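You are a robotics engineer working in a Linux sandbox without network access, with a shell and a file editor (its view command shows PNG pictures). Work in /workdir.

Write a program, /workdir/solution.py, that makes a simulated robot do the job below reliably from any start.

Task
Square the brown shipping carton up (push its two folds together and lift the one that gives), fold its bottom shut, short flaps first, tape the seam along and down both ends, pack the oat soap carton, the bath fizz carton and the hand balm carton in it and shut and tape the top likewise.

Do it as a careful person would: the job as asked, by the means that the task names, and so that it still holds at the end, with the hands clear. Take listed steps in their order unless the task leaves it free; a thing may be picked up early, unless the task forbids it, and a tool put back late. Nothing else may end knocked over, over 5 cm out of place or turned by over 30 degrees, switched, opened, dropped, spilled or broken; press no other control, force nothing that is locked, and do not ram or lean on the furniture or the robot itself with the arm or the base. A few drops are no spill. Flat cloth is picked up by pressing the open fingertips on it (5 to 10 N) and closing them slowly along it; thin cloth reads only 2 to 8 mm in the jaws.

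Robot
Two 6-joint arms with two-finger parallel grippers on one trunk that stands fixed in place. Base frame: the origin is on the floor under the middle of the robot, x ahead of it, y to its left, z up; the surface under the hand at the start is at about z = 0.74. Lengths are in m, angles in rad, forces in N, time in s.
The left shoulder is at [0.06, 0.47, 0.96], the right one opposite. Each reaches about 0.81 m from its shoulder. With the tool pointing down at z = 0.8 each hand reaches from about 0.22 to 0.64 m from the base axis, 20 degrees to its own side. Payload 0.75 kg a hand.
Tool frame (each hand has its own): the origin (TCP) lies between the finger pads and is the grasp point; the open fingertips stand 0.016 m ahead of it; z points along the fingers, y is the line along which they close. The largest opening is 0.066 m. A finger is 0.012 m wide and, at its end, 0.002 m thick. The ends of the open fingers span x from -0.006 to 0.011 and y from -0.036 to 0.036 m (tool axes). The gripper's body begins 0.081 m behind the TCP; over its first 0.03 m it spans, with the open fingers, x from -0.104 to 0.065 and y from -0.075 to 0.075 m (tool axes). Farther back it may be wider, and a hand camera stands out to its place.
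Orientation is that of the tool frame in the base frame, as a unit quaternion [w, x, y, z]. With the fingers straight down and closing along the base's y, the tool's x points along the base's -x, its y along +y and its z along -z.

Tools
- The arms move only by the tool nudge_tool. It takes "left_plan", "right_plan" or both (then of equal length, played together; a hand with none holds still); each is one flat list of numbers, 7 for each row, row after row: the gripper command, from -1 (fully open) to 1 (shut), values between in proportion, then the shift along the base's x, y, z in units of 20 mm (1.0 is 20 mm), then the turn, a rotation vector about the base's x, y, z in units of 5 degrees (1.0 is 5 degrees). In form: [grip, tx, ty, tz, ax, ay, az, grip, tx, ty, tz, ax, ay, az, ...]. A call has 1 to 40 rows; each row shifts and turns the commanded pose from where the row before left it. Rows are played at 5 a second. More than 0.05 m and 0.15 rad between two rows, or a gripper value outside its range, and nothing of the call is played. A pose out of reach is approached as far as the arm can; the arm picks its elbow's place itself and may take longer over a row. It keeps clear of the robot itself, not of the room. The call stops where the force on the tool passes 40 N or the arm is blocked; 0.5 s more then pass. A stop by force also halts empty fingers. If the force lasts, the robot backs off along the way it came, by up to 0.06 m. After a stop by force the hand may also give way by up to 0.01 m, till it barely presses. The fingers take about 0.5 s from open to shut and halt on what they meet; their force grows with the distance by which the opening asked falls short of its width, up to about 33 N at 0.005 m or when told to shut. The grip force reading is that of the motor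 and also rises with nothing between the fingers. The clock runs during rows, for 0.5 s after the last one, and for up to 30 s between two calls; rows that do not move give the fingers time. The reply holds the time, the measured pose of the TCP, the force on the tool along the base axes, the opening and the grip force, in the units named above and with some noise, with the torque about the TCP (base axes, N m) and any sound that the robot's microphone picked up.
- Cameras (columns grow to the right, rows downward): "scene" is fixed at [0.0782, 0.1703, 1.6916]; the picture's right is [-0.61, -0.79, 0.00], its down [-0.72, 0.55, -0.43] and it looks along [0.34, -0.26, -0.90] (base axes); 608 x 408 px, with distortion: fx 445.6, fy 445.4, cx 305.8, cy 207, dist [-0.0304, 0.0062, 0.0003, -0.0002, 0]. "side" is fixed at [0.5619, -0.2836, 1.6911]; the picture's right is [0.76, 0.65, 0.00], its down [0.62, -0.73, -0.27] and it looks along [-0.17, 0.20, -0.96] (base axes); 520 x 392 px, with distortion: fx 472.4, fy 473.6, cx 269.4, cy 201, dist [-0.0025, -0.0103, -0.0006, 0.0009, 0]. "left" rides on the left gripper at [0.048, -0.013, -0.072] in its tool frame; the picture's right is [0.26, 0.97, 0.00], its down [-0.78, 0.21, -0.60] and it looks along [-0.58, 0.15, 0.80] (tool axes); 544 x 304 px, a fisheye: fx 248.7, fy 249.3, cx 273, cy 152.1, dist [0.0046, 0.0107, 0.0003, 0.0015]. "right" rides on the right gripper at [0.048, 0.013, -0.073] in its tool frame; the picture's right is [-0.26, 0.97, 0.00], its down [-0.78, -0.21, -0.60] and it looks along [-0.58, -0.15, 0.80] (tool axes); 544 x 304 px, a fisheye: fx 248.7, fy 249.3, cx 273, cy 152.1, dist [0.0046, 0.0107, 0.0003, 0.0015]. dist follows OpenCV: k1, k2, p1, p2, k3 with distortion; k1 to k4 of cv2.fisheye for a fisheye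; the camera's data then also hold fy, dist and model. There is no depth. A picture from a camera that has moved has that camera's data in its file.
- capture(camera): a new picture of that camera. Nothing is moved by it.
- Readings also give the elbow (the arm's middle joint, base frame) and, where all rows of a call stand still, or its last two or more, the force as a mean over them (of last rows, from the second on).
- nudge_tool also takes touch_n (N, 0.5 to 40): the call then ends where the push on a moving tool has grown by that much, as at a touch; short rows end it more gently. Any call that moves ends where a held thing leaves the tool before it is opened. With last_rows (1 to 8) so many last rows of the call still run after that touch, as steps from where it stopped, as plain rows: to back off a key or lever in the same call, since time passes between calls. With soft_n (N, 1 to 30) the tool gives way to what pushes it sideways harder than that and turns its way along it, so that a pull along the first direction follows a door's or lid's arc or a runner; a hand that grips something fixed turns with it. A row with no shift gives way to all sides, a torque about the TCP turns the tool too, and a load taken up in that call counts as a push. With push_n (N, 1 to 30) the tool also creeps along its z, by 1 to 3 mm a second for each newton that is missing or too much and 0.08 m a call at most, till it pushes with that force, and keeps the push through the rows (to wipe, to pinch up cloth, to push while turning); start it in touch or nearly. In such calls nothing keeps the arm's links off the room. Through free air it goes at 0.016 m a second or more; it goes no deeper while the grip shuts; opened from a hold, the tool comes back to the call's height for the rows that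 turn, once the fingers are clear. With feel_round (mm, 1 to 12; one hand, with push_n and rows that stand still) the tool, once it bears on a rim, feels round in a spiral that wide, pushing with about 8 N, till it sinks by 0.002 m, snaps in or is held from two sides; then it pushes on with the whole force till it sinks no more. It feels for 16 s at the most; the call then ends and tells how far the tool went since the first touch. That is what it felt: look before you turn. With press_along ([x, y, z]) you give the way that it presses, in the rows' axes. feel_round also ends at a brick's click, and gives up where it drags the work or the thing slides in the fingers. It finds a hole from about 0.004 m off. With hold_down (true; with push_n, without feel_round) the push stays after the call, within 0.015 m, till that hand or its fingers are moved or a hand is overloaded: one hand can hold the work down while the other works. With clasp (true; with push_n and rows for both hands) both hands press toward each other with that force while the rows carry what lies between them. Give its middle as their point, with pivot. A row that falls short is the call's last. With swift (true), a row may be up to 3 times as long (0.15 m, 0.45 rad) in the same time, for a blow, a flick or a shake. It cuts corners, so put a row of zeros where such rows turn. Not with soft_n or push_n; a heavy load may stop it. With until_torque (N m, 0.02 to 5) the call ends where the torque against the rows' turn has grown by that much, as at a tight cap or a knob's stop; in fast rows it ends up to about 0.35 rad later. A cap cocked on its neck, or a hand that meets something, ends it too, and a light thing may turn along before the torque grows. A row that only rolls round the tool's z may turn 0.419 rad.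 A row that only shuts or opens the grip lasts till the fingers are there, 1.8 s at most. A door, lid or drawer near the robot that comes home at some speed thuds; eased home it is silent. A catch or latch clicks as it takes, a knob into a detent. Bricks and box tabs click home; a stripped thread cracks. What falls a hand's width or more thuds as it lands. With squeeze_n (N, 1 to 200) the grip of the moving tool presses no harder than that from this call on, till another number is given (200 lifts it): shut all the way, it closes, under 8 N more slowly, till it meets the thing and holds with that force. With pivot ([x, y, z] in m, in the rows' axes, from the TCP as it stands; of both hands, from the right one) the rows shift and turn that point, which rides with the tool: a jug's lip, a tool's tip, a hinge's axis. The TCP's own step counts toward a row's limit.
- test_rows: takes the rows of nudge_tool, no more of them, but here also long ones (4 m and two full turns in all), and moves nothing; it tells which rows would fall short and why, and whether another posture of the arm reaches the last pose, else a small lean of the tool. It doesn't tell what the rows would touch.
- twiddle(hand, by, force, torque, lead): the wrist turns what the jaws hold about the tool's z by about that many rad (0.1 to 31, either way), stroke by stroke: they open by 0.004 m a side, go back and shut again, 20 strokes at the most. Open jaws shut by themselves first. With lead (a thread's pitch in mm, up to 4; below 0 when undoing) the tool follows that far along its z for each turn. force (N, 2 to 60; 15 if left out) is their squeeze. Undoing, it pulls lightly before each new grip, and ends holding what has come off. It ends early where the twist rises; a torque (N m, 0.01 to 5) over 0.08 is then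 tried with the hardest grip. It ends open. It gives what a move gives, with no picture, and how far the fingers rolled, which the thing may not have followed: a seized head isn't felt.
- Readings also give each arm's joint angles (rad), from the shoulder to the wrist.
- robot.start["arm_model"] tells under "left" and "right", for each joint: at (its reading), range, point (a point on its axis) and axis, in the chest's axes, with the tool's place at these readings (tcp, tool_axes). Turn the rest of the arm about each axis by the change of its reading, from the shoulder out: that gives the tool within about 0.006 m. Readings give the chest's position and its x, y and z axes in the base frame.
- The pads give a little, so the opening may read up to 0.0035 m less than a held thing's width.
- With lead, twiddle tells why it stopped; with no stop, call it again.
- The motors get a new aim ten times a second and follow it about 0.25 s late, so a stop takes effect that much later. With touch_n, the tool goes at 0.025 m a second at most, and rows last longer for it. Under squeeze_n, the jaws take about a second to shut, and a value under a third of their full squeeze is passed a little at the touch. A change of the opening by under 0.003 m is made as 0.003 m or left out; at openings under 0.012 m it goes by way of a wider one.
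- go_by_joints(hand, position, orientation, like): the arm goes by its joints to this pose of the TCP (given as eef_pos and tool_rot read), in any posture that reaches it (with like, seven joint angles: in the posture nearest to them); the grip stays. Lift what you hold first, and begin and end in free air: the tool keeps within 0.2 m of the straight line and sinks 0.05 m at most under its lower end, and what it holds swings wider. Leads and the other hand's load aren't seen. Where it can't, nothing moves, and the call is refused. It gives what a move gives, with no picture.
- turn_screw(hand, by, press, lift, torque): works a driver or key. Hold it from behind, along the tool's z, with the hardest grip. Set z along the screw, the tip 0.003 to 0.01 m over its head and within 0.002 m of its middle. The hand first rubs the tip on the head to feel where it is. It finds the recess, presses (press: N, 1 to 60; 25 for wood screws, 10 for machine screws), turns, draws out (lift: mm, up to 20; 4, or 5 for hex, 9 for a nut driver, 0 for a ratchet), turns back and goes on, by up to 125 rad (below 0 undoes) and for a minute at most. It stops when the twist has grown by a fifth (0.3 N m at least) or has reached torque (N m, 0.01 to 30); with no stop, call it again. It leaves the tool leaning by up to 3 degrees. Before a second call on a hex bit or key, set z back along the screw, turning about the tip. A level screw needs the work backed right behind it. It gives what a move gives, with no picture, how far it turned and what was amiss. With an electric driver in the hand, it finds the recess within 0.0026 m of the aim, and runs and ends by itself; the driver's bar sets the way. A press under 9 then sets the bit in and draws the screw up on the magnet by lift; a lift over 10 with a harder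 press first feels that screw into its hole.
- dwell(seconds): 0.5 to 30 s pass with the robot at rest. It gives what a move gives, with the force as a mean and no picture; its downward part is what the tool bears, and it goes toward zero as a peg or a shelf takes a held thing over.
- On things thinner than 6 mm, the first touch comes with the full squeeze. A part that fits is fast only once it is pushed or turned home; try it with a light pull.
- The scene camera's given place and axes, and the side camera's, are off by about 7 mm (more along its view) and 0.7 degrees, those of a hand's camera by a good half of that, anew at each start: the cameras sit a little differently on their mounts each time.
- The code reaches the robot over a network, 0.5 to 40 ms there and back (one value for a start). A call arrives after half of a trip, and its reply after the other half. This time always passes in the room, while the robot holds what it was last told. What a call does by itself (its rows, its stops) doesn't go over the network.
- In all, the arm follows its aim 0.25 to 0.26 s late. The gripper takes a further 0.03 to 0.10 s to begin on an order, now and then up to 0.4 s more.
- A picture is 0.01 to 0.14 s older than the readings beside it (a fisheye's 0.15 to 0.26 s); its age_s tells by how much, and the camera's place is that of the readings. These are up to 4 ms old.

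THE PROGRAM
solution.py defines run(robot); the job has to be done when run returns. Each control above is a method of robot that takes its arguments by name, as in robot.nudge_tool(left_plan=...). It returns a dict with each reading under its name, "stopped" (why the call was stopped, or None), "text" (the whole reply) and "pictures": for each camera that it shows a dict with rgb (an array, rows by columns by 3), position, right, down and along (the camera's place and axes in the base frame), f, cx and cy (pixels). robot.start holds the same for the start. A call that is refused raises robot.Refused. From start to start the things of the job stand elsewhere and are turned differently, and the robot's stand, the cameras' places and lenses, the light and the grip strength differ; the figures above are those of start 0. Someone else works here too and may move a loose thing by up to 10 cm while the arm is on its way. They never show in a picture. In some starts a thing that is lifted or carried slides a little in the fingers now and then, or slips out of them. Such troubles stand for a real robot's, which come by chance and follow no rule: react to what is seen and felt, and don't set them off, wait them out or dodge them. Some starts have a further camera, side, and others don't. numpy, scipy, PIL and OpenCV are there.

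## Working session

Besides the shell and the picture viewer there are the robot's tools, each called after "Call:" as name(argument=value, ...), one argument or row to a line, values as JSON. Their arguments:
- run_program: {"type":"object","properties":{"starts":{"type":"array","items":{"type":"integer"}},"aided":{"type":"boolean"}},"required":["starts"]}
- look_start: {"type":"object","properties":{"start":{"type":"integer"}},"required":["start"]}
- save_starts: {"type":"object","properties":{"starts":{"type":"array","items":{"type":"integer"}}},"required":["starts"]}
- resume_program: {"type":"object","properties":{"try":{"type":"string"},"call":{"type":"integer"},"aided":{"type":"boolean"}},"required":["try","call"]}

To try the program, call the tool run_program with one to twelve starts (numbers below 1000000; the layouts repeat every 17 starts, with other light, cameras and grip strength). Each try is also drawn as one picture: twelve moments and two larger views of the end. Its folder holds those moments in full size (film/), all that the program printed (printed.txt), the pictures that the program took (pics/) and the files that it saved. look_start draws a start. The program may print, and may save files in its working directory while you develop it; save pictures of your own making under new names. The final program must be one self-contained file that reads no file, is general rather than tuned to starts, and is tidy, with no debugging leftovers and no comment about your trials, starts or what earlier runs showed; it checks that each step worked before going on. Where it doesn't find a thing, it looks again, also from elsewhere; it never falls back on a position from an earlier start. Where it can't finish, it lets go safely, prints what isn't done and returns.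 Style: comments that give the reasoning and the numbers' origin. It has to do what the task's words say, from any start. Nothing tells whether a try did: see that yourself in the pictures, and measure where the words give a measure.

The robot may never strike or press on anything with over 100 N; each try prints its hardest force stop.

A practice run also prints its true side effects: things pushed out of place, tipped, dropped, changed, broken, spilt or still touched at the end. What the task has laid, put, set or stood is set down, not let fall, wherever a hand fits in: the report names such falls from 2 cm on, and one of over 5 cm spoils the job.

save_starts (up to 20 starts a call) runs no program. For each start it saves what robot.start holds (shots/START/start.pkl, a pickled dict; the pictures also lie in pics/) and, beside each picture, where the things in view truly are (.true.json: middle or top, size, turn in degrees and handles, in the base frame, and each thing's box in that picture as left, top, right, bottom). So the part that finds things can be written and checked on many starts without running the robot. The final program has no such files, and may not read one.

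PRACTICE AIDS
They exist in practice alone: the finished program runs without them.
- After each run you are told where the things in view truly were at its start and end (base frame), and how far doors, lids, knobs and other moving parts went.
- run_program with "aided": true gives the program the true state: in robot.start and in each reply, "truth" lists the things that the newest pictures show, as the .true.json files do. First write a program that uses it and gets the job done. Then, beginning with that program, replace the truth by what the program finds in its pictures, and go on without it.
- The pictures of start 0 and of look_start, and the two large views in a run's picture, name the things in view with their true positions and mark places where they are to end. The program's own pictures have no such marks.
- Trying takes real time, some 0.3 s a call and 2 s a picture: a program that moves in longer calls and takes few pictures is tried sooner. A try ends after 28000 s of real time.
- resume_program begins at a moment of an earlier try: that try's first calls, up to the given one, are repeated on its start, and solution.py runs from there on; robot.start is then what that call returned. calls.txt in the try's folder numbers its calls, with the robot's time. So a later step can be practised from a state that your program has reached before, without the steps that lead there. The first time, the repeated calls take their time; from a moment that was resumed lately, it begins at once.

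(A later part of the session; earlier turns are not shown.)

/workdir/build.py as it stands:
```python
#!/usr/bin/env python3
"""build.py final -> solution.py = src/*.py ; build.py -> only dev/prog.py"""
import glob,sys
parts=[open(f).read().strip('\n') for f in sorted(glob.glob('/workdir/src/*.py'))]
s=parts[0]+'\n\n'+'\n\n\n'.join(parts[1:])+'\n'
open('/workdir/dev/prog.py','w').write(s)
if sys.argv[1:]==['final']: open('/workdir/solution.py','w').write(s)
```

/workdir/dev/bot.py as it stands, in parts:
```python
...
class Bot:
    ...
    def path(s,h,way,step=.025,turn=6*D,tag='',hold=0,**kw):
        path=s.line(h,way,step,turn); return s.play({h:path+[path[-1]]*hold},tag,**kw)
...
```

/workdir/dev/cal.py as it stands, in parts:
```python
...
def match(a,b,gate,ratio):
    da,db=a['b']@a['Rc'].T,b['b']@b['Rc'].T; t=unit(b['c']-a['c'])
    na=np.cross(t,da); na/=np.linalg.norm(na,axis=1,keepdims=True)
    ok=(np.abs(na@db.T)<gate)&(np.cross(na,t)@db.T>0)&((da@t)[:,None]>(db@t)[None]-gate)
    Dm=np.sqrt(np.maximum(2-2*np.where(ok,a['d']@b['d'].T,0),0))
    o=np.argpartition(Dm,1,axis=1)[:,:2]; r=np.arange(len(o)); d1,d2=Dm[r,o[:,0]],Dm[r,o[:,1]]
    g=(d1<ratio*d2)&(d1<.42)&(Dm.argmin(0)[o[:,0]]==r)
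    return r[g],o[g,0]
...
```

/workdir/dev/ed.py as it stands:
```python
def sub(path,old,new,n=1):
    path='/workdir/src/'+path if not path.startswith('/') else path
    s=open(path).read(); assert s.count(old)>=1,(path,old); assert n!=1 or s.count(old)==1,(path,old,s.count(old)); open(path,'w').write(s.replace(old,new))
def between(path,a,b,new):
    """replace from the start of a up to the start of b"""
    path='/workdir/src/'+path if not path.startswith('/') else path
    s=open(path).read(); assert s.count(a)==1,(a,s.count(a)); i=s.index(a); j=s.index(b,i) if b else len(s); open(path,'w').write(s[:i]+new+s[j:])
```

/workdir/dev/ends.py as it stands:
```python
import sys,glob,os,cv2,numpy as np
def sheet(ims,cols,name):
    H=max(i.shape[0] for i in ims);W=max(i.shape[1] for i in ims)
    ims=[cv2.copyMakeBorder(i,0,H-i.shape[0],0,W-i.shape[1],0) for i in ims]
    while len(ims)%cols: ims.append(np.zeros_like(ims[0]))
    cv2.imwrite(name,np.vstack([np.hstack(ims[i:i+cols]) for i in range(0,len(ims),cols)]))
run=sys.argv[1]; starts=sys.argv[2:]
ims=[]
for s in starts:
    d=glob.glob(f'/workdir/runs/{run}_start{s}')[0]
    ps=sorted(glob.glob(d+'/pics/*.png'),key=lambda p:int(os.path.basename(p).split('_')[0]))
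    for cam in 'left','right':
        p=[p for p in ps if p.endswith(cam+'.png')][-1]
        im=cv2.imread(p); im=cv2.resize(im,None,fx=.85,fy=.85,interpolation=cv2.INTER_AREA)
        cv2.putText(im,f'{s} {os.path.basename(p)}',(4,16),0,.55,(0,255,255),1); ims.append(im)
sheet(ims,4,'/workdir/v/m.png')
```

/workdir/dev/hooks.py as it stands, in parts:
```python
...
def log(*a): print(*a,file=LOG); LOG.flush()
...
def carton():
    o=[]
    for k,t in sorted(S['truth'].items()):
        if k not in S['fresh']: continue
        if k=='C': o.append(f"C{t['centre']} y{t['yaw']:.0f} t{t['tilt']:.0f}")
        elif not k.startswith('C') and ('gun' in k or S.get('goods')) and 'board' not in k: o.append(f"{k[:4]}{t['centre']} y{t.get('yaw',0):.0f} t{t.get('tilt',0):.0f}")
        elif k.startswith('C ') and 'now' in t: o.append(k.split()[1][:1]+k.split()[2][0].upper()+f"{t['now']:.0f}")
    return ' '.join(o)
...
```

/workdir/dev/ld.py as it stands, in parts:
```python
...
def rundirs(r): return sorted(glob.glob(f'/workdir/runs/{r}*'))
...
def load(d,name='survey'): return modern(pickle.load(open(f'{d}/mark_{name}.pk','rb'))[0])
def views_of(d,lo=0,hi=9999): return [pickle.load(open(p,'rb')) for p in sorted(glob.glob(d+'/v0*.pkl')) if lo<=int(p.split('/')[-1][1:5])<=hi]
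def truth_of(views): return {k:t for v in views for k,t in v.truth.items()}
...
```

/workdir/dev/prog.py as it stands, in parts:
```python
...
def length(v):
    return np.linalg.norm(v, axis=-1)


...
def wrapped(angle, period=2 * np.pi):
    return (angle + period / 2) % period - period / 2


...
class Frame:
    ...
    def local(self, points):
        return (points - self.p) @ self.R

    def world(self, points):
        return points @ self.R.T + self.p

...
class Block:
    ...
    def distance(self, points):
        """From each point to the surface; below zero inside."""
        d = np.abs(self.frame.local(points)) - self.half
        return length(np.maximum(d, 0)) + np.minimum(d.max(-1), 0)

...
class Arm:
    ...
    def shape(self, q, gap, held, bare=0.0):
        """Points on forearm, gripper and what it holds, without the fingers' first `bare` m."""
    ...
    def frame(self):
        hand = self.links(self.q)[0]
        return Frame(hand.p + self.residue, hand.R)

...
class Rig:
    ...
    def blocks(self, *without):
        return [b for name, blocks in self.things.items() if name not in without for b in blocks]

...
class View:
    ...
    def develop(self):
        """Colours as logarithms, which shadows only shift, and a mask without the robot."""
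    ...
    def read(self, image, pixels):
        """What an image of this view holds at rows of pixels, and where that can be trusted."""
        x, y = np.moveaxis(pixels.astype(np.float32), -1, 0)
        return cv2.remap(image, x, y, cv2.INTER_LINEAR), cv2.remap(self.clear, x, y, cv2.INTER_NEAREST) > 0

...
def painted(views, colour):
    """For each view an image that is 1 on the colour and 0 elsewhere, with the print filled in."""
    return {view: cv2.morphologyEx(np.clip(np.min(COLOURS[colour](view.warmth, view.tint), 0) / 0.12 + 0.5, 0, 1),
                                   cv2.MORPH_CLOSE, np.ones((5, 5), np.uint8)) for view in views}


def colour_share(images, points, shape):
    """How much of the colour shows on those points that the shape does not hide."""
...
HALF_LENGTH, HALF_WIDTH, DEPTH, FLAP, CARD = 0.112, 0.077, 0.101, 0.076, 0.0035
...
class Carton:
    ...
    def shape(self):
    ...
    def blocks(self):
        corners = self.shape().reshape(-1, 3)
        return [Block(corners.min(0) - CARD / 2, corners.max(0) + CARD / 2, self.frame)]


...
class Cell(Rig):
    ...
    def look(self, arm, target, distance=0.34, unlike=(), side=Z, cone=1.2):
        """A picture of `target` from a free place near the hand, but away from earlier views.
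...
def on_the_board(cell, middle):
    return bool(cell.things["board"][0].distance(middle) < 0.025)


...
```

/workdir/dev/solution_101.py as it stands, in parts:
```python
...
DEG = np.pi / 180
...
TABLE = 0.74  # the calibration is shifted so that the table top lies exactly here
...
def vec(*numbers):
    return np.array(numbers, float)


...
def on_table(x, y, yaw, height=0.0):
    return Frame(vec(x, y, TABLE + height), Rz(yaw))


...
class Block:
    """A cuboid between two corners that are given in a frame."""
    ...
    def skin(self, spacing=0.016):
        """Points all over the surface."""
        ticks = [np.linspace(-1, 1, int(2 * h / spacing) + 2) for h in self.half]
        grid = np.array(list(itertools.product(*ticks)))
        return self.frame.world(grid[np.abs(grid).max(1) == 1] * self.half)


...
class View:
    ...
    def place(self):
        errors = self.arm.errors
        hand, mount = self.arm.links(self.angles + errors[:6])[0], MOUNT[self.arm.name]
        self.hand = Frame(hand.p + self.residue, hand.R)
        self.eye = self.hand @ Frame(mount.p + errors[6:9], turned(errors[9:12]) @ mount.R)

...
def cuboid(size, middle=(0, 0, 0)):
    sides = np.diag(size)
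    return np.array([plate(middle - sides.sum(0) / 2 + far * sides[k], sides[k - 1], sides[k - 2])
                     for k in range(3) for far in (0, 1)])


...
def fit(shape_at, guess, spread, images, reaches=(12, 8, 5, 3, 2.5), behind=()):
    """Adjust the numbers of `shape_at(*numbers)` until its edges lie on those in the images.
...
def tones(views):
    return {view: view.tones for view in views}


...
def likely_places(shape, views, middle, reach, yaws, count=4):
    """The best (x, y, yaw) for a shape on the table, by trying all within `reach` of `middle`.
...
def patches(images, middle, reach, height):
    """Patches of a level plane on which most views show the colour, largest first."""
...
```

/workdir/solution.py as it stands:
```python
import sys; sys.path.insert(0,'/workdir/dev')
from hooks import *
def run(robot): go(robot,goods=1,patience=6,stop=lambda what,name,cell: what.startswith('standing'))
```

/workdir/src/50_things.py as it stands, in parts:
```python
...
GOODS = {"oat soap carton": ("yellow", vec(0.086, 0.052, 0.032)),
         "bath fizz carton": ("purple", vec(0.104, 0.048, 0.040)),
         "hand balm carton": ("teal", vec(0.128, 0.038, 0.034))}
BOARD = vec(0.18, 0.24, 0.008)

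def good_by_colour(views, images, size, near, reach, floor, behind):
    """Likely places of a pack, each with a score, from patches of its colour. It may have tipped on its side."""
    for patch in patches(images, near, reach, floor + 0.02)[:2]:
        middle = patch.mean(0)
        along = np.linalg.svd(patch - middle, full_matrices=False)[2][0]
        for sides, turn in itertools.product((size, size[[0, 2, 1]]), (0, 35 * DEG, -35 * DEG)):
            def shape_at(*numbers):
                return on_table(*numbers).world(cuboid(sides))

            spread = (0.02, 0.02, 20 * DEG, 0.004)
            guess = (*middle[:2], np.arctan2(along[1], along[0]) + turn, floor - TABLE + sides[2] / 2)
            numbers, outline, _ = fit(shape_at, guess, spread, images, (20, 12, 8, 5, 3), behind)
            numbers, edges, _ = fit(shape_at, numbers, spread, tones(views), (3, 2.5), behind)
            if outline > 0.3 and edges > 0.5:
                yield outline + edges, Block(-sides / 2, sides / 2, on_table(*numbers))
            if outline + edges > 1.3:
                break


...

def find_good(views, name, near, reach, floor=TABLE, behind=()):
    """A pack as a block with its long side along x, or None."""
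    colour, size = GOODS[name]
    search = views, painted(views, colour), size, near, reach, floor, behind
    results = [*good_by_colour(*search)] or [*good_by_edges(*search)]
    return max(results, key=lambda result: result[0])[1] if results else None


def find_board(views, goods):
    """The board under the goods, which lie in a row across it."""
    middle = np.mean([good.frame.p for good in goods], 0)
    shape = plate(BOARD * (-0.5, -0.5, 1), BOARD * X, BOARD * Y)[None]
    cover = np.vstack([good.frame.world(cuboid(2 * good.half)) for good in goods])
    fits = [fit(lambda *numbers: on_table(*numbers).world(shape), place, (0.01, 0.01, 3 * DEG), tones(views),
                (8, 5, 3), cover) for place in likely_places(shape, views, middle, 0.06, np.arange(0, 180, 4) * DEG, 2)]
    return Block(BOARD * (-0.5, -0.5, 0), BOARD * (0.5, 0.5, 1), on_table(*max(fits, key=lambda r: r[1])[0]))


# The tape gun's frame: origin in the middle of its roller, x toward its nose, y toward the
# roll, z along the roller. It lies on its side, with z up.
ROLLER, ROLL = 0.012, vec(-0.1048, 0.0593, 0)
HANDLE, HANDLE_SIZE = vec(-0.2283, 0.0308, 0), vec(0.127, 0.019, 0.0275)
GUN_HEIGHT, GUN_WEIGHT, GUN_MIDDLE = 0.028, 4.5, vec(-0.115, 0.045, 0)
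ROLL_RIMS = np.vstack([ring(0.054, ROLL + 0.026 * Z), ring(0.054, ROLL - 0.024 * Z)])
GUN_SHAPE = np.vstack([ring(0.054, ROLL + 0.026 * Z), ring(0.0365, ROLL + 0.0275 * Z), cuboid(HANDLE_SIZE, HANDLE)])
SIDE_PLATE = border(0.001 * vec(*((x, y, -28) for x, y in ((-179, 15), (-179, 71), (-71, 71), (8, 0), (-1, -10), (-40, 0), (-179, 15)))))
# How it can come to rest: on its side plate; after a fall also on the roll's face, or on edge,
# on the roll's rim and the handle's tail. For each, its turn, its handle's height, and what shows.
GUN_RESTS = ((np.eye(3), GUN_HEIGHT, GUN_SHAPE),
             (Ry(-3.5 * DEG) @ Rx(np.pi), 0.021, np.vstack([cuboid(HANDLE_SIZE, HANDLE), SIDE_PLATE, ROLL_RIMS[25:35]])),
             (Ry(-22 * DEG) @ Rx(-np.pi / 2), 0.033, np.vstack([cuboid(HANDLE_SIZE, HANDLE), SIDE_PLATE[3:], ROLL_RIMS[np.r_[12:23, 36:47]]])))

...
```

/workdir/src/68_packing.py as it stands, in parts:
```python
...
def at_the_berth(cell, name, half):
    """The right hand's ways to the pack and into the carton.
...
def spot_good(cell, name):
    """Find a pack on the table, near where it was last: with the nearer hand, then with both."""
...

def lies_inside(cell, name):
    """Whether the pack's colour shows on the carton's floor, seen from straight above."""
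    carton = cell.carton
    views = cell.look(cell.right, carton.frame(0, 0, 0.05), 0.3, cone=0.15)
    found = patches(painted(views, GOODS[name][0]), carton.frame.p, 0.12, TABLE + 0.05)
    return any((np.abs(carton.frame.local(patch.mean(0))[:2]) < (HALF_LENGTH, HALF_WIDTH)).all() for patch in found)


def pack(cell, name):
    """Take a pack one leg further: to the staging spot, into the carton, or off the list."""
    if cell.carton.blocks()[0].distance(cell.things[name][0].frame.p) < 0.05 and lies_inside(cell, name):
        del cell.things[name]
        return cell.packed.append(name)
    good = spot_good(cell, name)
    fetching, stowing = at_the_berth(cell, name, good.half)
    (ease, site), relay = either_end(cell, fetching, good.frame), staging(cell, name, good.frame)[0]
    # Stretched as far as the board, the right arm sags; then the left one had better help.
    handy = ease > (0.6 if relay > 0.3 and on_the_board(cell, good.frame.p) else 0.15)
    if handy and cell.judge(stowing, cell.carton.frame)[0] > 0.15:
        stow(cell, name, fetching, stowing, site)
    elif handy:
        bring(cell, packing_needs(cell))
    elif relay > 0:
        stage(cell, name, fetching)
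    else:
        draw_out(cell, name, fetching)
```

```bash
cd /workdir/dev && cat > /tmp/y4.py <<'EOF'
exec(open('/workdir/dev/ld.py').read())
from multiprocessing import Pool
import re,copy
def cases(d):
    lines=open(d+'/log.txt').read().split('\n'); out=[]; mark=None
    for i,l in enumerate(lines):
        if l.startswith('MARK'): mark=l.split()[1]
        m=re.match(r'STEP packing the (.* carton) pack',l)
        if m:
            ns=[]
            for k in lines[i+1:]:
                if k.startswith(('STEP','MARK','   ')): break
                c=re.match(r'#(\d+) ca init',k)
                if c: ns.append(int(c.group(1)))
            out.append((d,m.group(1),mark,ns[:2]))
    return out
def job(a):
    d,name,mark,ns=a
    if len(ns)<2: return None
    cell=load(d,mark); views=views_of(d,ns[0],ns[-1]); T=truth_of(views)
    if name not in cell.things or name not in T: return None
    near=cell.things[name][0].frame.p; floor=TABLE+BOARD[2]*on_the_board(cell,near); behind=cell.carton.frame.world(cell.carton.shape()); o=[]
    for gain in 1,1.7,2.4:
        vs=[]
        for v in views:
            v=copy.copy(v); lit=v.rgb.max(-1,keepdims=True)>110; v.rgb=np.clip(v.rgb*np.where(lit,gain,1.),0,235).astype(np.uint8) if gain>1 else v.rgb; v.develop(); vs.append(v)
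        for nm in GOODS if gain==1 else [name]:
            colour,size=GOODS[nm]; s=vs,painted(vs,colour),size,near,.06 if nm==name else .15,floor,behind
            res=[]
            for fn in good_by_colour,good_by_edges:
                r=[*fn(*s)]
                if not r: res.append('-'); continue
                sc,b=max(r,key=lambda r:r[0]); t=T.get(nm)
                res.append('ok' if t and length(b.frame.p-t['centre'])<.012 and abs(wrapped(b.frame.yaw-t['yaw']*DEG,np.pi))<6*DEG else f'BAD{sc:.2f}'+(f"/{length(b.frame.p-t['centre'])*1e3:.0f}" if t else ''))
            o.append((gain,nm[:4],'target' if nm==name else 'other',*res))
    return d[-3:],mark,o
jobs=[c for d in rundirs('097') for c in cases(d)]
C=Counter()
with Pool(2) as p:
    for r in p.imap(job,jobs):
        if r:
            for k in r[2]:
                C[(k[0],k[1],k[2],k[3][:3],k[4][:3])]+=1
                if 'BAD' in k[3]+k[4]: print(r[0],r[1],k)
for k in sorted(C): print(k,C[k])
EOF
time python3 /tmp/y4.py
```

```text
131 500 (1, 'bath', 'other', 'BAD1.21/13', '-')
131 704 (2.4, 'hand', 'target', 'BAD1.30/17', 'ok')
132 651 (2.4, 'hand', 'target', 'BAD1.09/39', '-')
133 598 (2.4, 'hand', 'target', 'BAD1.05/41', 'ok')
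135 550 (1, 'hand', 'other', 'BAD1.28/13', 'ok')
135 669 (2.4, 'hand', 'target', 'BAD1.20/19', 'ok')
135 720 (2.4, 'hand', 'target', 'BAD1.00/61', 'ok')
136 520 (1, 'hand', 'other', 'BAD1.14/21', 'ok')
136 545 (1.7, 'oat ', 'target', 'BAD1.09/14', 'ok')
137 512 (1, 'hand', 'other', 'BAD0.88/35', '-')
137 512 (1.7, 'oat ', 'target', 'BAD1.16/29', 'ok')
137 560 (1.7, 'bath', 'target', 'BAD0.92/29', 'ok')
137 623 (1.7, 'bath', 'target', 'BAD1.00/54', 'ok')
137 659 (1, 'hand', 'other', 'BAD0.98/20', '-')
137 678 (1, 'hand', 'other', 'BAD0.90/19', 'BAD0.94/19')
137 760 (1.7, 'hand', 'target', 'BAD1.41/21', 'ok')
138 486 (1, 'bath', 'other', 'ok', 'BAD1.13/19')
138 486 (1, 'hand', 'other', 'ok', 'BAD1.38/14')
138 578 (1.7, 'bath', 'target', 'BAD1.03/21', 'ok')
139 686 (2.4, 'hand', 'target', 'BAD1.01/17', '-')
140 476 (1, 'hand', 'other', 'BAD0.94/46', 'BAD1.32/27')
140 556 (1, 'hand', 'other', 'BAD1.04/19', '-')
140 632 (2.4, 'hand', 'target', 'BAD1.16/25', 'ok')
141 927 (1, 'bath', 'other', '-', 'BAD1.13/35')
141 927 (1, 'hand', 'other', 'BAD0.83/50', 'ok')
141 927 (2.4, 'oat ', 'target', 'BAD1.23/34', 'ok')
(1, 'bath', 'other', '-', '-') 26
(1, 'bath', 'other', '-', 'BAD') 1
(1, 'bath', 'other', '-', 'ok') 1
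(1, 'bath', 'other', 'BAD', '-') 1
(1, 'bath', 'other', 'ok', '-') 1
(1, 'bath', 'other', 'ok', 'BAD') 1
(1, 'bath', 'other', 'ok', 'ok') 10
(1, 'bath', 'target', 'ok', 'ok') 27
(1, 'hand', 'other', '-', '-') 20
(1, 'hand', 'other', '-', 'ok') 1
(1, 'hand', 'other', 'BAD', '-') 3
(1, 'hand', 'other', 'BAD', 'BAD') 2
(1, 'hand', 'other', 'BAD', 'ok') 3
(1, 'hand', 'other', 'ok', '-') 3
(1, 'hand', 'other', 'ok', 'BAD') 1
(1, 'hand', 'other', 'ok', 'ok') 15
(1, 'hand', 'target', 'ok', 'ok') 20
(1, 'oat ', 'other', '-', '-') 47
(1, 'oat ', 'target', 'ok', 'ok') 21
(1.7, 'bath', 'target', '-', '-') 5
(1.7, 'bath', 'target', '-', 'ok') 7
(1.7, 'bath', 'target', 'BAD', 'ok') 3
(1.7, 'bath', 'target', 'ok', '-') 2
(1.7, 'bath', 'target', 'ok', 'ok') 10
(1.7, 'hand', 'target', 'BAD', 'ok') 1
(1.7, 'hand', 'target', 'ok', '-') 1
(1.7, 'hand', 'target', 'ok', 'ok') 18
(1.7, 'oat ', 'target', '-', 'ok') 2
(1.7, 'oat ', 'target', 'BAD', 'ok') 2
(1.7, 'oat ', 'target', 'ok', 'ok') 17
(2.4, 'bath', 'target', '-', '-') 24
(2.4, 'bath', 'target', '-', 'ok') 2
(2.4, 'bath', 'target', 'ok', '-') 1
(2.4, 'hand', 'target', '-', '-') 5
(2.4, 'hand', 'target', 'BAD', '-') 2
(2.4, 'hand', 'target', 'BAD', 'ok') 5
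(2.4, 'hand', 'target', 'ok', 'ok') 8
(2.4, 'oat ', 'target', '-', '-') 4
(2.4, 'oat ', 'target', '-', 'ok') 11
(2.4, 'oat ', 'target', 'BAD', 'ok') 1
(2.4, 'oat ', 'target', 'ok', '-') 1
(2.4, 'oat ', 'target', 'ok', 'ok') 4
real	0m52.391s
user	1m39.222s
sys	0m1.302s
```

```bash
cd /workdir/dev && cat > /tmp/e.py <<'EOF'
exec(open('/workdir/dev/ed.py').read())
between('50_things.py','def good_by_colour(','def find_board(','''def find_good(views, name, near, reach, floor=TABLE, behind=()):
    """A pack as a block with its long side along x, or None. It may have tipped on its side.

    The first guesses come from patches of its colour, and also from edges alone, as strong
    light can bleach its top. The colour of its sides then tells it from other things.
    """
    colour, size = GOODS[name]
    images, results = painted(views, colour), []
    coloured = patches(images, near, reach, floor + 0.02)[:2]
    for sides in size, size[[0, 2, 1]]:
        def shape_at(*numbers):
            return on_table(*numbers).world(cuboid(sides))

        height, spread = floor - TABLE + sides[2] / 2, (0.02, 0.02, 20 * DEG, 0.004)
        guesses = [fit(shape_at, (*place, height), spread, tones(views), (8, 5), behind)[0] for place
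                   in likely_places(cuboid(sides, height * Z), views, near, reach, np.arange(0, 180, 4) * DEG, 6)]
        for patch, turn in itertools.product(coloured, (0, 35 * DEG, -35 * DEG)):
            middle = patch.mean(0)
            along = np.linalg.svd(patch - middle, full_matrices=False)[2][0]
            guess = (*middle[:2], np.arctan2(along[1], along[0]) + turn, height)
            guesses.append(fit(shape_at, guess, spread, images, (20, 12, 8, 5, 3), behind)[0])
        for guess in guesses:
            numbers, edges, _ = fit(shape_at, guess, spread, tones(views), (3, 2.5), behind)
            good = Block(-sides / 2, sides / 2, on_table(*numbers))
            shown = colour_share(images, good.skin(), np.array([*shape_at(*numbers), *behind]))
            if edges > 0.5 and shown > 0.25 and edges + shown > 0.9:
                results.append((edges + shown / 2, good))
    return max(results, key=lambda result: result[0])[1] if results else None


''')
EOF
python3 /tmp/e.py && cd .. && ./build.py && cd dev && cat > /tmp/y5.py <<'EOF'
exec(open('/tmp/y4.py').read().split('def job')[0])
import importlib.util
sp=importlib.util.spec_from_file_location('old','/workdir/dev/solution_101.py'); old=importlib.util.module_from_spec(sp); sys.modules['old']=old; sp.loader.exec_module(old)
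def verdict(b,t,size):
    if not b: return '-'
    if not t: return 'BAD?'
    d=length(b.frame.p-t['centre']); a=abs(wrapped(b.frame.yaw-t['yaw']*DEG,np.pi))
    if d>.012 or a>6*DEG: return f'BAD{d*1e3:.0f}/{a/DEG:.0f}'
    return 'ok' if (abs(b.half[2]-size[2]/2)<1e-6)==(t['tilt']<45) else 'SID'
def bleach(views,gain):
    vs=[]
    for v in views:
        v=copy.copy(v); lit=v.rgb.max(-1,keepdims=True)>110; v.rgb=np.clip(v.rgb*np.where(lit,gain,1.),0,235).astype(np.uint8) if gain>1 else v.rgb; v.develop(); vs.append(v)
    return vs
def job(a):
    d,name,mark,ns=a; o=[]
    if name=='survey':
        views=views_of(d,*ns); cell=load(d,mark)
        for v in views: v.arm=getattr(cell,v.arm.name); v.place()
        T=truth_of(views)
        for nm in GOODS:
            t0=time.time(); r=[verdict(fn(views,nm,vec(.45,.1),.4,TABLE+BOARD[2]),T[nm],GOODS[nm][1]) for fn in (old.find_good,find_good)]
            o.append((0,nm[:4],'survey',*r))
        return d[-3:],mark,o
    if len(ns)<2: return None
    cell=load(d,mark); views=views_of(d,ns[0],ns[-1]); T=truth_of(views)
    if name not in cell.things or name not in T: return None
    near=cell.things[name][0].frame.p; floor=TABLE+BOARD[2]*on_the_board(cell,near); behind=cell.carton.frame.world(cell.carton.shape())
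    for gain in 1,1.7:
        vs=bleach(views,gain)
        for nm in GOODS if gain==1 else [name]:
            o.append((gain,nm[:4],'target' if nm==name else 'other',*(verdict(fn(vs,nm,near,.06 if nm==name else .15,floor,behind),T.get(nm),GOODS[nm][1]) for fn in (old.find_good,find_good))))
    return d[-3:],mark,o
jobs=[c for d in rundirs('097') for c in cases(d)]
jobs+=[(rundirs('102')[0],'survey',str(hi),(lo,hi)) for lo,hi in ((0,69),(71,143),(145,215),(217,288),(290,360),(362,431))]
for d in rundirs('097'):
    m=min(int(p.split('_')[-1][:-3]) for p in glob.glob(d+'/mark_[0-9]*.pk')); jobs.append((d,'survey',str(m),(0,m)))
C=Counter()
with Pool(2) as p:
    for r in p.imap(job,jobs):
        if r:
            for k in r[2]:
                C[(k[0],k[2],k[3][:3],k[4][:3])]+=1
                if k[4] not in('ok','-') : print(r[0],r[1],k)
for k in sorted(C): print(k,C[k])
EOF
time python3 /tmp/y5.py
```

```text
130 508 (1, 'bath', 'other', 'ok', 'SID')
130 554 (1, 'hand', 'other', 'ok', 'SID')
130 689 (1, 'hand', 'target', 'ok', 'SID')
130 689 (1.7, 'hand', 'target', 'ok', 'SID')
131 500 (1, 'bath', 'other', 'BAD13/0', 'BAD12/10')
132 549 (1, 'hand', 'other', 'ok', 'SID')
132 651 (1, 'hand', 'target', 'ok', 'SID')
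132 651 (1.7, 'hand', 'target', 'ok', 'SID')
133 530 (1, 'hand', 'other', 'ok', 'SID')
133 555 (1.7, 'bath', 'target', 'ok', 'SID')
133 598 (1, 'hand', 'target', 'ok', 'SID')
133 598 (1.7, 'hand', 'target', 'ok', 'SID')
133 625 (1, 'hand', 'target', 'ok', 'SID')
133 625 (1.7, 'hand', 'target', 'ok', 'SID')
135 446 (1, 'hand', 'other', 'ok', 'SID')
135 550 (1, 'hand', 'other', 'BAD13/1', 'BAD12/0')
135 622 (1, 'hand', 'other', '-', 'BAD13/0')
135 669 (1.7, 'hand', 'target', 'ok', 'SID')
135 720 (1, 'hand', 'target', 'ok', 'SID')
135 720 (1.7, 'hand', 'target', 'ok', 'SID')
136 520 (1, 'hand', 'other', 'BAD21/0', 'SID')
136 520 (1.7, 'oat ', 'target', 'ok', 'SID')
136 596 (1, 'hand', 'other', 'ok', 'SID')
136 596 (1.7, 'bath', 'target', '-', 'SID')
136 622 (1, 'bath', 'target', 'ok', 'SID')
136 667 (1.7, 'hand', 'target', 'ok', 'SID')
136 693 (1, 'hand', 'target', 'ok', 'SID')
137 512 (1, 'oat ', 'target', 'ok', 'SID')
137 512 (1, 'hand', 'other', 'BAD35/1', 'BAD25/1')
137 595 (1, 'hand', 'other', 'SID', 'SID')
137 595 (1.7, 'bath', 'target', 'SID', 'SID')
137 623 (1, 'bath', 'target', 'ok', 'SID')
137 659 (1, 'hand', 'other', 'BAD20/0', 'BAD22/0')
137 659 (1.7, 'bath', 'target', '-', 'SID')
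137 678 (1, 'hand', 'other', 'BAD19/0', 'BAD19/1')
137 678 (1.7, 'bath', 'target', 'ok', 'SID')
137 730 (1.7, 'hand', 'target', 'ok', 'SID')
137 760 (1, 'hand', 'target', 'ok', 'SID')
137 760 (1.7, 'hand', 'target', 'BAD21/0', 'SID')
138 607 (1, 'bath', 'target', 'ok', 'SID')
138 695 (1, 'hand', 'target', 'SID', 'SID')
138 695 (1.7, 'hand', 'target', 'SID', 'SID')
139 578 (1, 'hand', 'other', 'ok', 'SID')
139 658 (1, 'hand', 'target', 'ok', 'SID')
139 658 (1.7, 'hand', 'target', 'ok', 'SID')
139 686 (1, 'hand', 'target', 'ok', 'SID')
139 686 (1.7, 'hand', 'target', 'ok', 'SID')
140 425 (1, 'hand', 'other', '-', 'BAD28/1')
140 476 (1, 'hand', 'other', 'BAD46/1', 'BAD28/0')
140 523 (1, 'hand', 'other', 'ok', 'SID')
140 523 (1.7, 'bath', 'target', '-', 'SID')
140 556 (1, 'hand', 'other', 'BAD19/1', 'BAD19/1')
140 601 (1, 'hand', 'target', 'ok', 'SID')
140 601 (1.7, 'hand', 'target', 'ok', 'SID')
140 632 (1, 'hand', 'target', 'ok', 'SID')
140 632 (1.7, 'hand', 'target', 'SID', 'SID')
141 872 (1, 'bath', 'other', 'ok', 'SID')
141 927 (1, 'bath', 'other', '-', 'BAD35/1')
147 143 (0, 'bath', 'survey', 'ok', 'SID')
147 360 (0, 'bath', 'survey', 'ok', 'SID')
147 431 (0, 'bath', 'survey', 'ok', 'SID')
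147 431 (0, 'hand', 'survey', 'ok', 'SID')
134 69 (0, 'hand', 'survey', 'ok', 'SID')
(0, 'survey', '-', 'ok') 6
(0, 'survey', 'ok', 'SID') 5
(0, 'survey', 'ok', 'ok') 43
(1, 'other', '-', '-') 91
(1, 'other', '-', 'BAD') 3
(1, 'other', '-', 'ok') 2
(1, 'other', 'BAD', 'BAD') 7
(1, 'other', 'BAD', 'SID') 1
(1, 'other', 'BAD', 'ok') 1
(1, 'other', 'SID', 'SID') 1
(1, 'other', 'SID', 'ok') 1
(1, 'other', 'ok', 'SID') 9
(1, 'other', 'ok', 'ok') 20
(1, 'target', 'SID', 'SID') 1
(1, 'target', 'ok', 'SID') 15
(1, 'target', 'ok', 'ok') 52
(1.7, 'target', '-', '-') 4
(1.7, 'target', '-', 'SID') 3
(1.7, 'target', '-', 'ok') 7
(1.7, 'target', 'BAD', 'SID') 1
(1.7, 'target', 'BAD', 'ok') 5
(1.7, 'target', 'SID', '-') 1
(1.7, 'target', 'SID', 'SID') 3
(1.7, 'target', 'ok', 'SID') 14
(1.7, 'target', 'ok', 'ok') 30
real	2m6.966s
user	4m5.805s
sys	0m3.304s
```

```bash
cd /workdir/dev && cat > /tmp/e.py <<'EOF'
exec(open('/workdir/dev/ed.py').read())
between('50_things.py','def find_good(','def find_board(','''def find_good(views, name, near, reach, floor=TABLE, behind=()):
    """A pack as a block with its long side along x, or None. It may have tipped on its side.

    The first guesses come from patches of its colour, and also from edges alone, as strong
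    light can bleach its top. The colour of its sides then tells it from other things.
    """
    colour, size = GOODS[name]
    images, results = painted(views, colour), []
    coloured = patches(images, near, reach, floor + 0.02)[:2]
    for sides, odds in (size, 0.08), (size[[0, 2, 1]], 0):
        def fitted(guess, images, reaches):
            return fit(lambda *n: on_table(*n).world(cuboid(sides)), guess, (0.02, 0.02, 20 * DEG, 0.004), images, reaches, behind)

        height = floor - TABLE + sides[2] / 2
        guesses = [fitted((*place, height), tones(views), (8, 5))[0] for place
                   in likely_places(cuboid(sides, height * Z), views, near, reach, np.arange(0, 180, 4) * DEG, 6)]
        for patch, turn in itertools.product(coloured, (0, 35 * DEG, -35 * DEG)):
            middle = patch.mean(0)
            along = np.linalg.svd(patch - middle, full_matrices=False)[2][0]
            guesses.append(fitted((*middle[:2], np.arctan2(along[1], along[0]) + turn, height), images, (20, 12, 8, 5, 3))[0])
        for guess in guesses:
            numbers, edges, _ = fitted(guess, tones(views), (3, 2.5))
            good = Block(-sides / 2, sides / 2, on_table(*numbers))
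            shown = colour_share(images, good.skin(), np.array([*good.frame.world(cuboid(sides)), *behind]))
            if edges > 0.5 and shown > 0.25 and edges + shown > 0.9:
                results.append((odds + edges + fitted(numbers, images, (3,))[1] / 2, good))
    return max(results, key=lambda result: result[0])[1] if results else None


''')
EOF
python3 /tmp/e.py && cd .. && ./build.py && cd dev && time python3 /tmp/y5.py
```

```text
130 689 (1.7, 'hand', 'target', 'ok', 'SID')
131 500 (1, 'bath', 'other', 'BAD13/0', 'BAD12/10')
132 651 (1, 'hand', 'target', 'ok', 'SID')
132 651 (1.7, 'hand', 'target', 'ok', 'SID')
135 550 (1, 'hand', 'other', 'BAD13/1', 'BAD13/1')
135 622 (1, 'hand', 'other', '-', 'BAD13/0')
136 520 (1, 'hand', 'other', 'BAD21/0', 'SID')
136 596 (1.7, 'bath', 'target', '-', 'SID')
137 512 (1, 'hand', 'other', 'BAD35/1', 'BAD25/1')
137 595 (1, 'hand', 'other', 'SID', 'SID')
137 659 (1, 'hand', 'other', 'BAD20/0', 'BAD20/0')
137 678 (1, 'hand', 'other', 'BAD19/0', 'BAD19/1')
137 678 (1.7, 'bath', 'target', 'ok', 'SID')
137 760 (1.7, 'hand', 'target', 'BAD21/0', 'SID')
138 695 (1, 'hand', 'target', 'SID', 'SID')
138 695 (1.7, 'hand', 'target', 'SID', 'SID')
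139 686 (1.7, 'hand', 'target', 'ok', 'SID')
140 425 (1, 'hand', 'other', '-', 'BAD28/1')
140 476 (1, 'hand', 'other', 'BAD46/1', 'BAD23/0')
140 523 (1.7, 'bath', 'target', '-', 'SID')
140 556 (1, 'hand', 'other', 'BAD19/1', 'BAD19/1')
140 632 (1.7, 'hand', 'target', 'SID', 'SID')
141 927 (1, 'bath', 'other', '-', 'BAD35/1')
(0, 'survey', '-', 'ok') 6
(0, 'survey', 'ok', 'ok') 48
(1, 'other', '-', '-') 91
(1, 'other', '-', 'BAD') 3
(1, 'other', '-', 'ok') 2
(1, 'other', 'BAD', 'BAD') 7
(1, 'other', 'BAD', 'SID') 1
(1, 'other', 'BAD', 'ok') 1
(1, 'other', 'SID', 'SID') 1
(1, 'other', 'SID', 'ok') 1
(1, 'other', 'ok', 'ok') 29
(1, 'target', 'SID', 'SID') 1
(1, 'target', 'ok', 'SID') 1
(1, 'target', 'ok', 'ok') 66
(1.7, 'target', '-', '-') 4
(1.7, 'target', '-', 'SID') 2
(1.7, 'target', '-', 'ok') 8
(1.7, 'target', 'BAD', 'SID') 1
(1.7, 'target', 'BAD', 'ok') 5
(1.7, 'target', 'SID', '-') 1
(1.7, 'target', 'SID', 'SID') 2
(1.7, 'target', 'SID', 'ok') 1
(1.7, 'target', 'ok', 'SID') 4
(1.7, 'target', 'ok', 'ok') 40
real	2m15.045s
user	4m20.374s
sys	0m3.431s
```

```bash
cd /workdir/dev && cat > /tmp/e.py <<'EOF'
exec(open('/workdir/dev/ed.py').read())
between('68_packing.py','def lies_inside(','    fetching, stowing = at_the_berth(cell, name, good.half)\n    (ease, site)','''def between_walls(carton, point):
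    return (np.abs(carton.frame.local(point)[:2]) < (HALF_LENGTH, HALF_WIDTH)).all()


def lies_inside(cell, name):
    """Whether the pack's colour shows on the carton's floor, seen from straight above."""
    carton = cell.carton
    views = cell.look(cell.right, carton.frame(0, 0, 0.05), 0.3, cone=0.15)
    found = patches(painted(views, GOODS[name][0]), carton.frame.p, 0.12, TABLE + 0.05)
    return any(between_walls(carton, patch.mean(0)) for patch in found)


def pack(cell, name):
    """Take a pack one leg further: to the staging spot, into the carton, or off the list."""
    near = cell.carton.blocks()[0].distance(cell.things[name][0].frame.p) < 0.05
    if near and lies_inside(cell, name) or between_walls(cell.carton, spot_good(cell, name).frame.p):
        del cell.things[name]
        return cell.packed.append(name)
    good = cell.things[name][0]
''')
EOF
python3 /tmp/e.py && cd .. && ./build.py && cd dev && cat > /tmp/s.py <<'EOF'
import glob,os,cv2,numpy as np,sys
exec(open('/workdir/dev/ends.py').read().split("run=sys")[0])
def pics(d,lo,hi):
    ps=sorted(glob.glob(d+'/pics/*.png'),key=lambda p:int(os.path.basename(p).split('_')[0]))
    return [p for p in ps if lo<=int(os.path.basename(p).split('_')[0])<=hi]
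for d in '101_start146','101_start152': print([os.path.basename(p)[:-4].replace('_left','l').replace('_right','r') for p in pics('/workdir/runs/'+d,250,1200)])
EOF
python3 /tmp/s.py; cat /workdir/src/64_flaps.py
```

```text
['272l', '275r', '278r', '282r', '287r', '298r', '303r', '359r', '362r', '368l', '371r', '374l', '378r', '385l', '387r', '400l', '404r', '411l', '413r', '430l', '434r', '437l', '440r', '443l', '446l', '450l', '453l', '470l', '473l', '481r', '487r', '497l', '501r', '505l', '508r', '511l', '515l', '521r', '526r', '537l', '548l', '552r', '555r', '558l', '561l', '565l', '570l', '588l', '591l', '598r', '603r', '614l', '623l', '627r', '630r', '633l', '636l', '640l', '644l', '662l', '665l', '672r', '677r', '685l', '697l', '701r', '704r', '711l', '713r', '724l', '728r', '732l', '734r', '751l', '754r', '762l', '764r', '785l', '788r', '791r', '795r', '800r', '810r', '815r', '871r', '874r', '879l', '882r', '885l', '890r', '893l', '896r', '899l', '902r', '910l', '912r', '923l', '927r', '933l', '935r', '947l', '951r', '957l', '959r', '970l', '974r', '981l', '983r', '1002l', '1005r', '1007l', '1012r', '1016l', '1019r', '1023l', '1027r', '1030l', '1033r', '1036l', '1039r', '1042l', '1045r', '1052l', '1054r', '1071l', '1074r', '1076l', '1079r', '1082r', '1086r', '1089r', '1093r', '1098r', '1110r', '1115r', '1166r', '1170r', '1174l', '1177r', '1180l', '1184r']
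['265l', '269r', '272r', '275r', '280r', '288r', '296r', '359r', '362r', '368l', '371r', '374l', '378r', '381l', '384r', '387l', '390r', '398l', '400r', '418l', '423r', '425l', '428r', '430l', '433r', '437l', '441r', '444l', '447r', '450l', '454r', '457l', '460r', '464l', '467r', '474l', '476r', '488l', '492r', '500l', '502r', '519l', '523r', '526l', '529r', '532l', '535r', '538l', '541l', '548l', '550r', '562l', '566r', '569l', '574l', '595l', '603r', '608r', '619l', '630l', '634r', '637r', '640l', '643l', '649l', '654l', '671l', '678r', '683r', '695l', '705l', '709r', '712r', '715l', '718l', '727l', '729r', '741l', '745r', '749l', '752l', '767l', '775r', '779r', '790l', '799l', '804r', '807r', '817l', '819r', '831l', '835r', '842l', '844r', '860l', '863r', '871l', '873r', '895l', '898r', '901r', '904r', '907r', '910r', '916r', '924r', '930r', '980r', '983r', '989l', '992r', '995l', '999r']
# ======================================================================================
# Folding the flaps. Aims are given in the frame of the carton's mouth, at the hinges' height.
# Opposite flaps are pushed at the same time, so that the light carton stays where it is.
# ======================================================================================

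LEVEL = 78 * DEG  # a flap that reads more than this is down; the pictures err by up to 10 degrees


def on_flap(hinge, out, angle, radius, off, force):
    """A point `off` a flap's outer face and a force square onto it, at an angle in degrees."""
    along = np.cos(angle * DEG) * Z - np.sin(angle * DEG) * out
    normal = np.cos(angle * DEG) * out + np.sin(angle * DEG) * Z
    return hinge + radius * along + off * normal, -force * normal


def at_short_flap(arm, angle, off=0.003, force=0.0, gap=None, radius=0.05):
    """The inner finger on the flap. The outer one passes down just outside the end wall."""
    gap = gap or np.interp(angle, (100, 130), (WIDEST, 0.054))
    out, R = arm.side * X, slanted(90 + 90 * arm.side, 22, 90 * arm.side)
    point, push = on_flap(HALF_LENGTH * out - UNDER * Z, out, angle, radius, off, force)
    return Aim(point + gap / 2 * R[:, 1] * np.sign(R[:, 1] @ out), R, gap, push)


def tucking(cell):
    return [Way(arm, [at_short_flap(arm, 0, 0.03, radius=0.11), *(at_short_flap(arm, angle, 0.015) for angle in (0, 60, 130)),
                      at_short_flap(arm, 90, 0.06)], spins=EITHER_WAY) for arm in cell.arms]


def at_long_flap(arm, angle, off=0.006, force=0.0, radius=0.055):
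    """The left hand, shut, has the far flap. The right one's open fingers keep the carton straight."""
    out = -arm.side * Y
    point, push = on_flap(HALF_WIDTH * out, out, angle, radius, off, force)
    return Aim(point, slanted(90, 28, 180), WIDEST, push) if arm.side > 0 else Aim(point, slanted(-55, 35), 0, push)


# The left hand astride the seam, holding both flaps for the tape to begin; then waiting
# aside; then pinning the carton beside the tape.
ASTRIDE = Aim(vec(-0.04, 0, CARD / 2), slanted(-35, 35), WIDEST)
ASIDE = Aim(vec(-0.01, 0.12, 0.06), slanted(-70, 48), 0.05)
PINNING = ASIDE.but(tip=vec(0.005, 0.051, CARD / 2))


def folding(cell):
    after = {cell.left: [ASTRIDE, ASTRIDE.shifted(0.04 * Z), ASIDE, PINNING], cell.right: []}
    return [Way(arm, [at_long_flap(arm, 0, 0.035, radius=0.1), *(at_long_flap(arm, angle, 0.015) for angle in (0, 45, 90)),
                      *after[arm]]) for arm in cell.arms]


def at_the_mouth(cell, ways):
    """The same ways in the carton's own frame."""
    return [replace(way, aims=[aim.shifted(cell.carton.rim * Z) for aim in way.aims]) for way in ways]


def closing_needs(cell):
    return Needs(at_the_mouth(cell, [taping(cell), *folding(cell), *tucking(cell)]),
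                 cell.carton.frame.local(cell.carton.outline()), on_table(0.36, -0.13, -32 * DEG))


def stand_at_the_mouth(cell, ways):
    stance = stand_by(cell, *at_the_mouth(cell, ways))
    stance.site = cell.carton.mouth
    return stance


def tuck(cell):
    """Fold the short flaps in so far that they spring back to level, where they let the long ones pass.

    They come back by 60 to 70 degrees. So from 130 degrees on, each hand pinches its flap against
    the end wall: first to a gap that means 160 degrees, and if that proves too little, closer.
    """
    for closest in 0.022, 0.016, 0.011:
        stance = stand_at_the_mouth(cell, tucking(cell))
        stance.move({arm: at_short_flap(arm, 0, 0.016) for arm in cell.arms}, rest=2)
        cell.trim(*cell.arms)
        for angles in (0, 10, 20, 30, 45), (60, 75, 90), (100, 110, 120, 130):
            stance.move({arm: [at_short_flap(arm, angle, force=min(4, angle / 5)) for angle in angles] for arm in cell.arms},
                        step=0.005, rest=2)
            cell.trim(*cell.arms, tries=1, within=0.004)
        for angle, gap in zip((140, 148, 155, 160), np.geomspace(0.046, closest, 4)):
            stance.move({arm: at_short_flap(arm, angle, gap=gap) for arm in cell.arms}, step=0.004, rest=3, squeeze_n=12)
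        stance.move({arm: at_short_flap(arm, 130) for arm in cell.arms}, step=0.006, rest=2)
        stance.move({way.arm: [at_short_flap(way.arm, 90, 0.02), way.aims[-1], way.aims[0]] for way in tucking(cell)}, step=0.01)
        locate(cell, cell.carton.but(flaps=TUCKED))
        if cell.carton.flaps[:2].min() > LEVEL:
            return
    raise Trouble("the short flaps do not stay down")


def shut_states(cell):
    """The carton with its upper flaps down. Once a strip of tape was begun, their edges may not show."""
    return [cell.carton.but(flaps=SHUT, taped=taped) for taped in {False, cell.strips[cell.carton.posture] > 0}]


def fold(cell):
    """Fold the long flaps down. They spring back, so the left hand stays on them."""
    left, right = cell.arms
    stance = stand_at_the_mouth(cell, folding(cell))
    stance.move({arm: at_long_flap(arm, 0, 0.014) for arm in cell.arms}, rest=2)
    cell.trim(left, right)
    for angles in (0, 8, 16), (23, 30), (40, 50), (60, 70), (80, 90):
        stance.move({arm: [at_long_flap(arm, angle, force=np.clip((angle - rest) / 3, 0, 6)) for angle in angles]
                     for arm, rest in zip((right, left), cell.carton.flaps[2:] / DEG)}, step=0.005, rest=2)
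        cell.trim(left, right, tries=1, within=0.003)
    for arm in cell.arms:
        arm.bias = np.zeros(6)
    # The right hand shuts to make room, and pins the carton while the left one slides astride.
    stance.move({right: at_long_flap(right, 90, CARD / 2, 4, 0.047).but(gap=0), left: at_long_flap(left, 90, force=5)}, step=0.004, rest=2)
    stance.move({right: at_long_flap(right, 90, CARD / 2, 12, 0.047).but(gap=0)})
    lightly = ASTRIDE.but(push=-4 * Z).shifted(0.004 * Z)
    stance.move({left: [lightly.but(gap=0).shifted(vec(0.01, 0.02, 0)), lightly.but(gap=0.04), lightly]}, step=0.004, turn=3 * DEG, rest=2)
    cell.trim(left, tries=3, within=0.006, only=stance.site.R @ Y, at_most=0.04)  # the sliding finger drags
    left.bias = np.zeros(6)
    stance.move({left: ASTRIDE.but(push=-14 * Z)}, rest=2)
    cell.bear(left, Z)
    stance.move({right: [at_long_flap(right, 90, 0.02, 0, 0.04).but(gap=0),
                         at_long_flap(right, 90, 0.1, radius=-0.02).shifted(0.06 * X)]}, step=0.012)
    cell.note_carton(cell.carton.but(flaps=SHUT))
    locate(cell, *shut_states(cell))
    if cell.carton.flaps[2:].min() < LEVEL:
        raise Trouble("a long flap is not down")
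```

```bash
cd /workdir/dev && cat >> /tmp/s.py <<'EOF'
ims=[]
for d,ns in ('101_start146',(885,890,893,896,899,902,1012,1016)),('101_start152',(374,378,381,384,387,390,430,437)):
    for n in ns:
        p=pics('/workdir/runs/'+d,n,n)[0]; im=cv2.resize(cv2.imread(p),None,fx=.85,fy=.85,interpolation=cv2.INTER_AREA); cv2.putText(im,d[-3:]+' '+os.path.basename(p),(4,16),0,.55,(0,255,255),1); ims.append(im)
sheet(ims,4,'/workdir/v/m.png')
EOF
python3 /tmp/s.py >/dev/null
```

```text
(no output)
```

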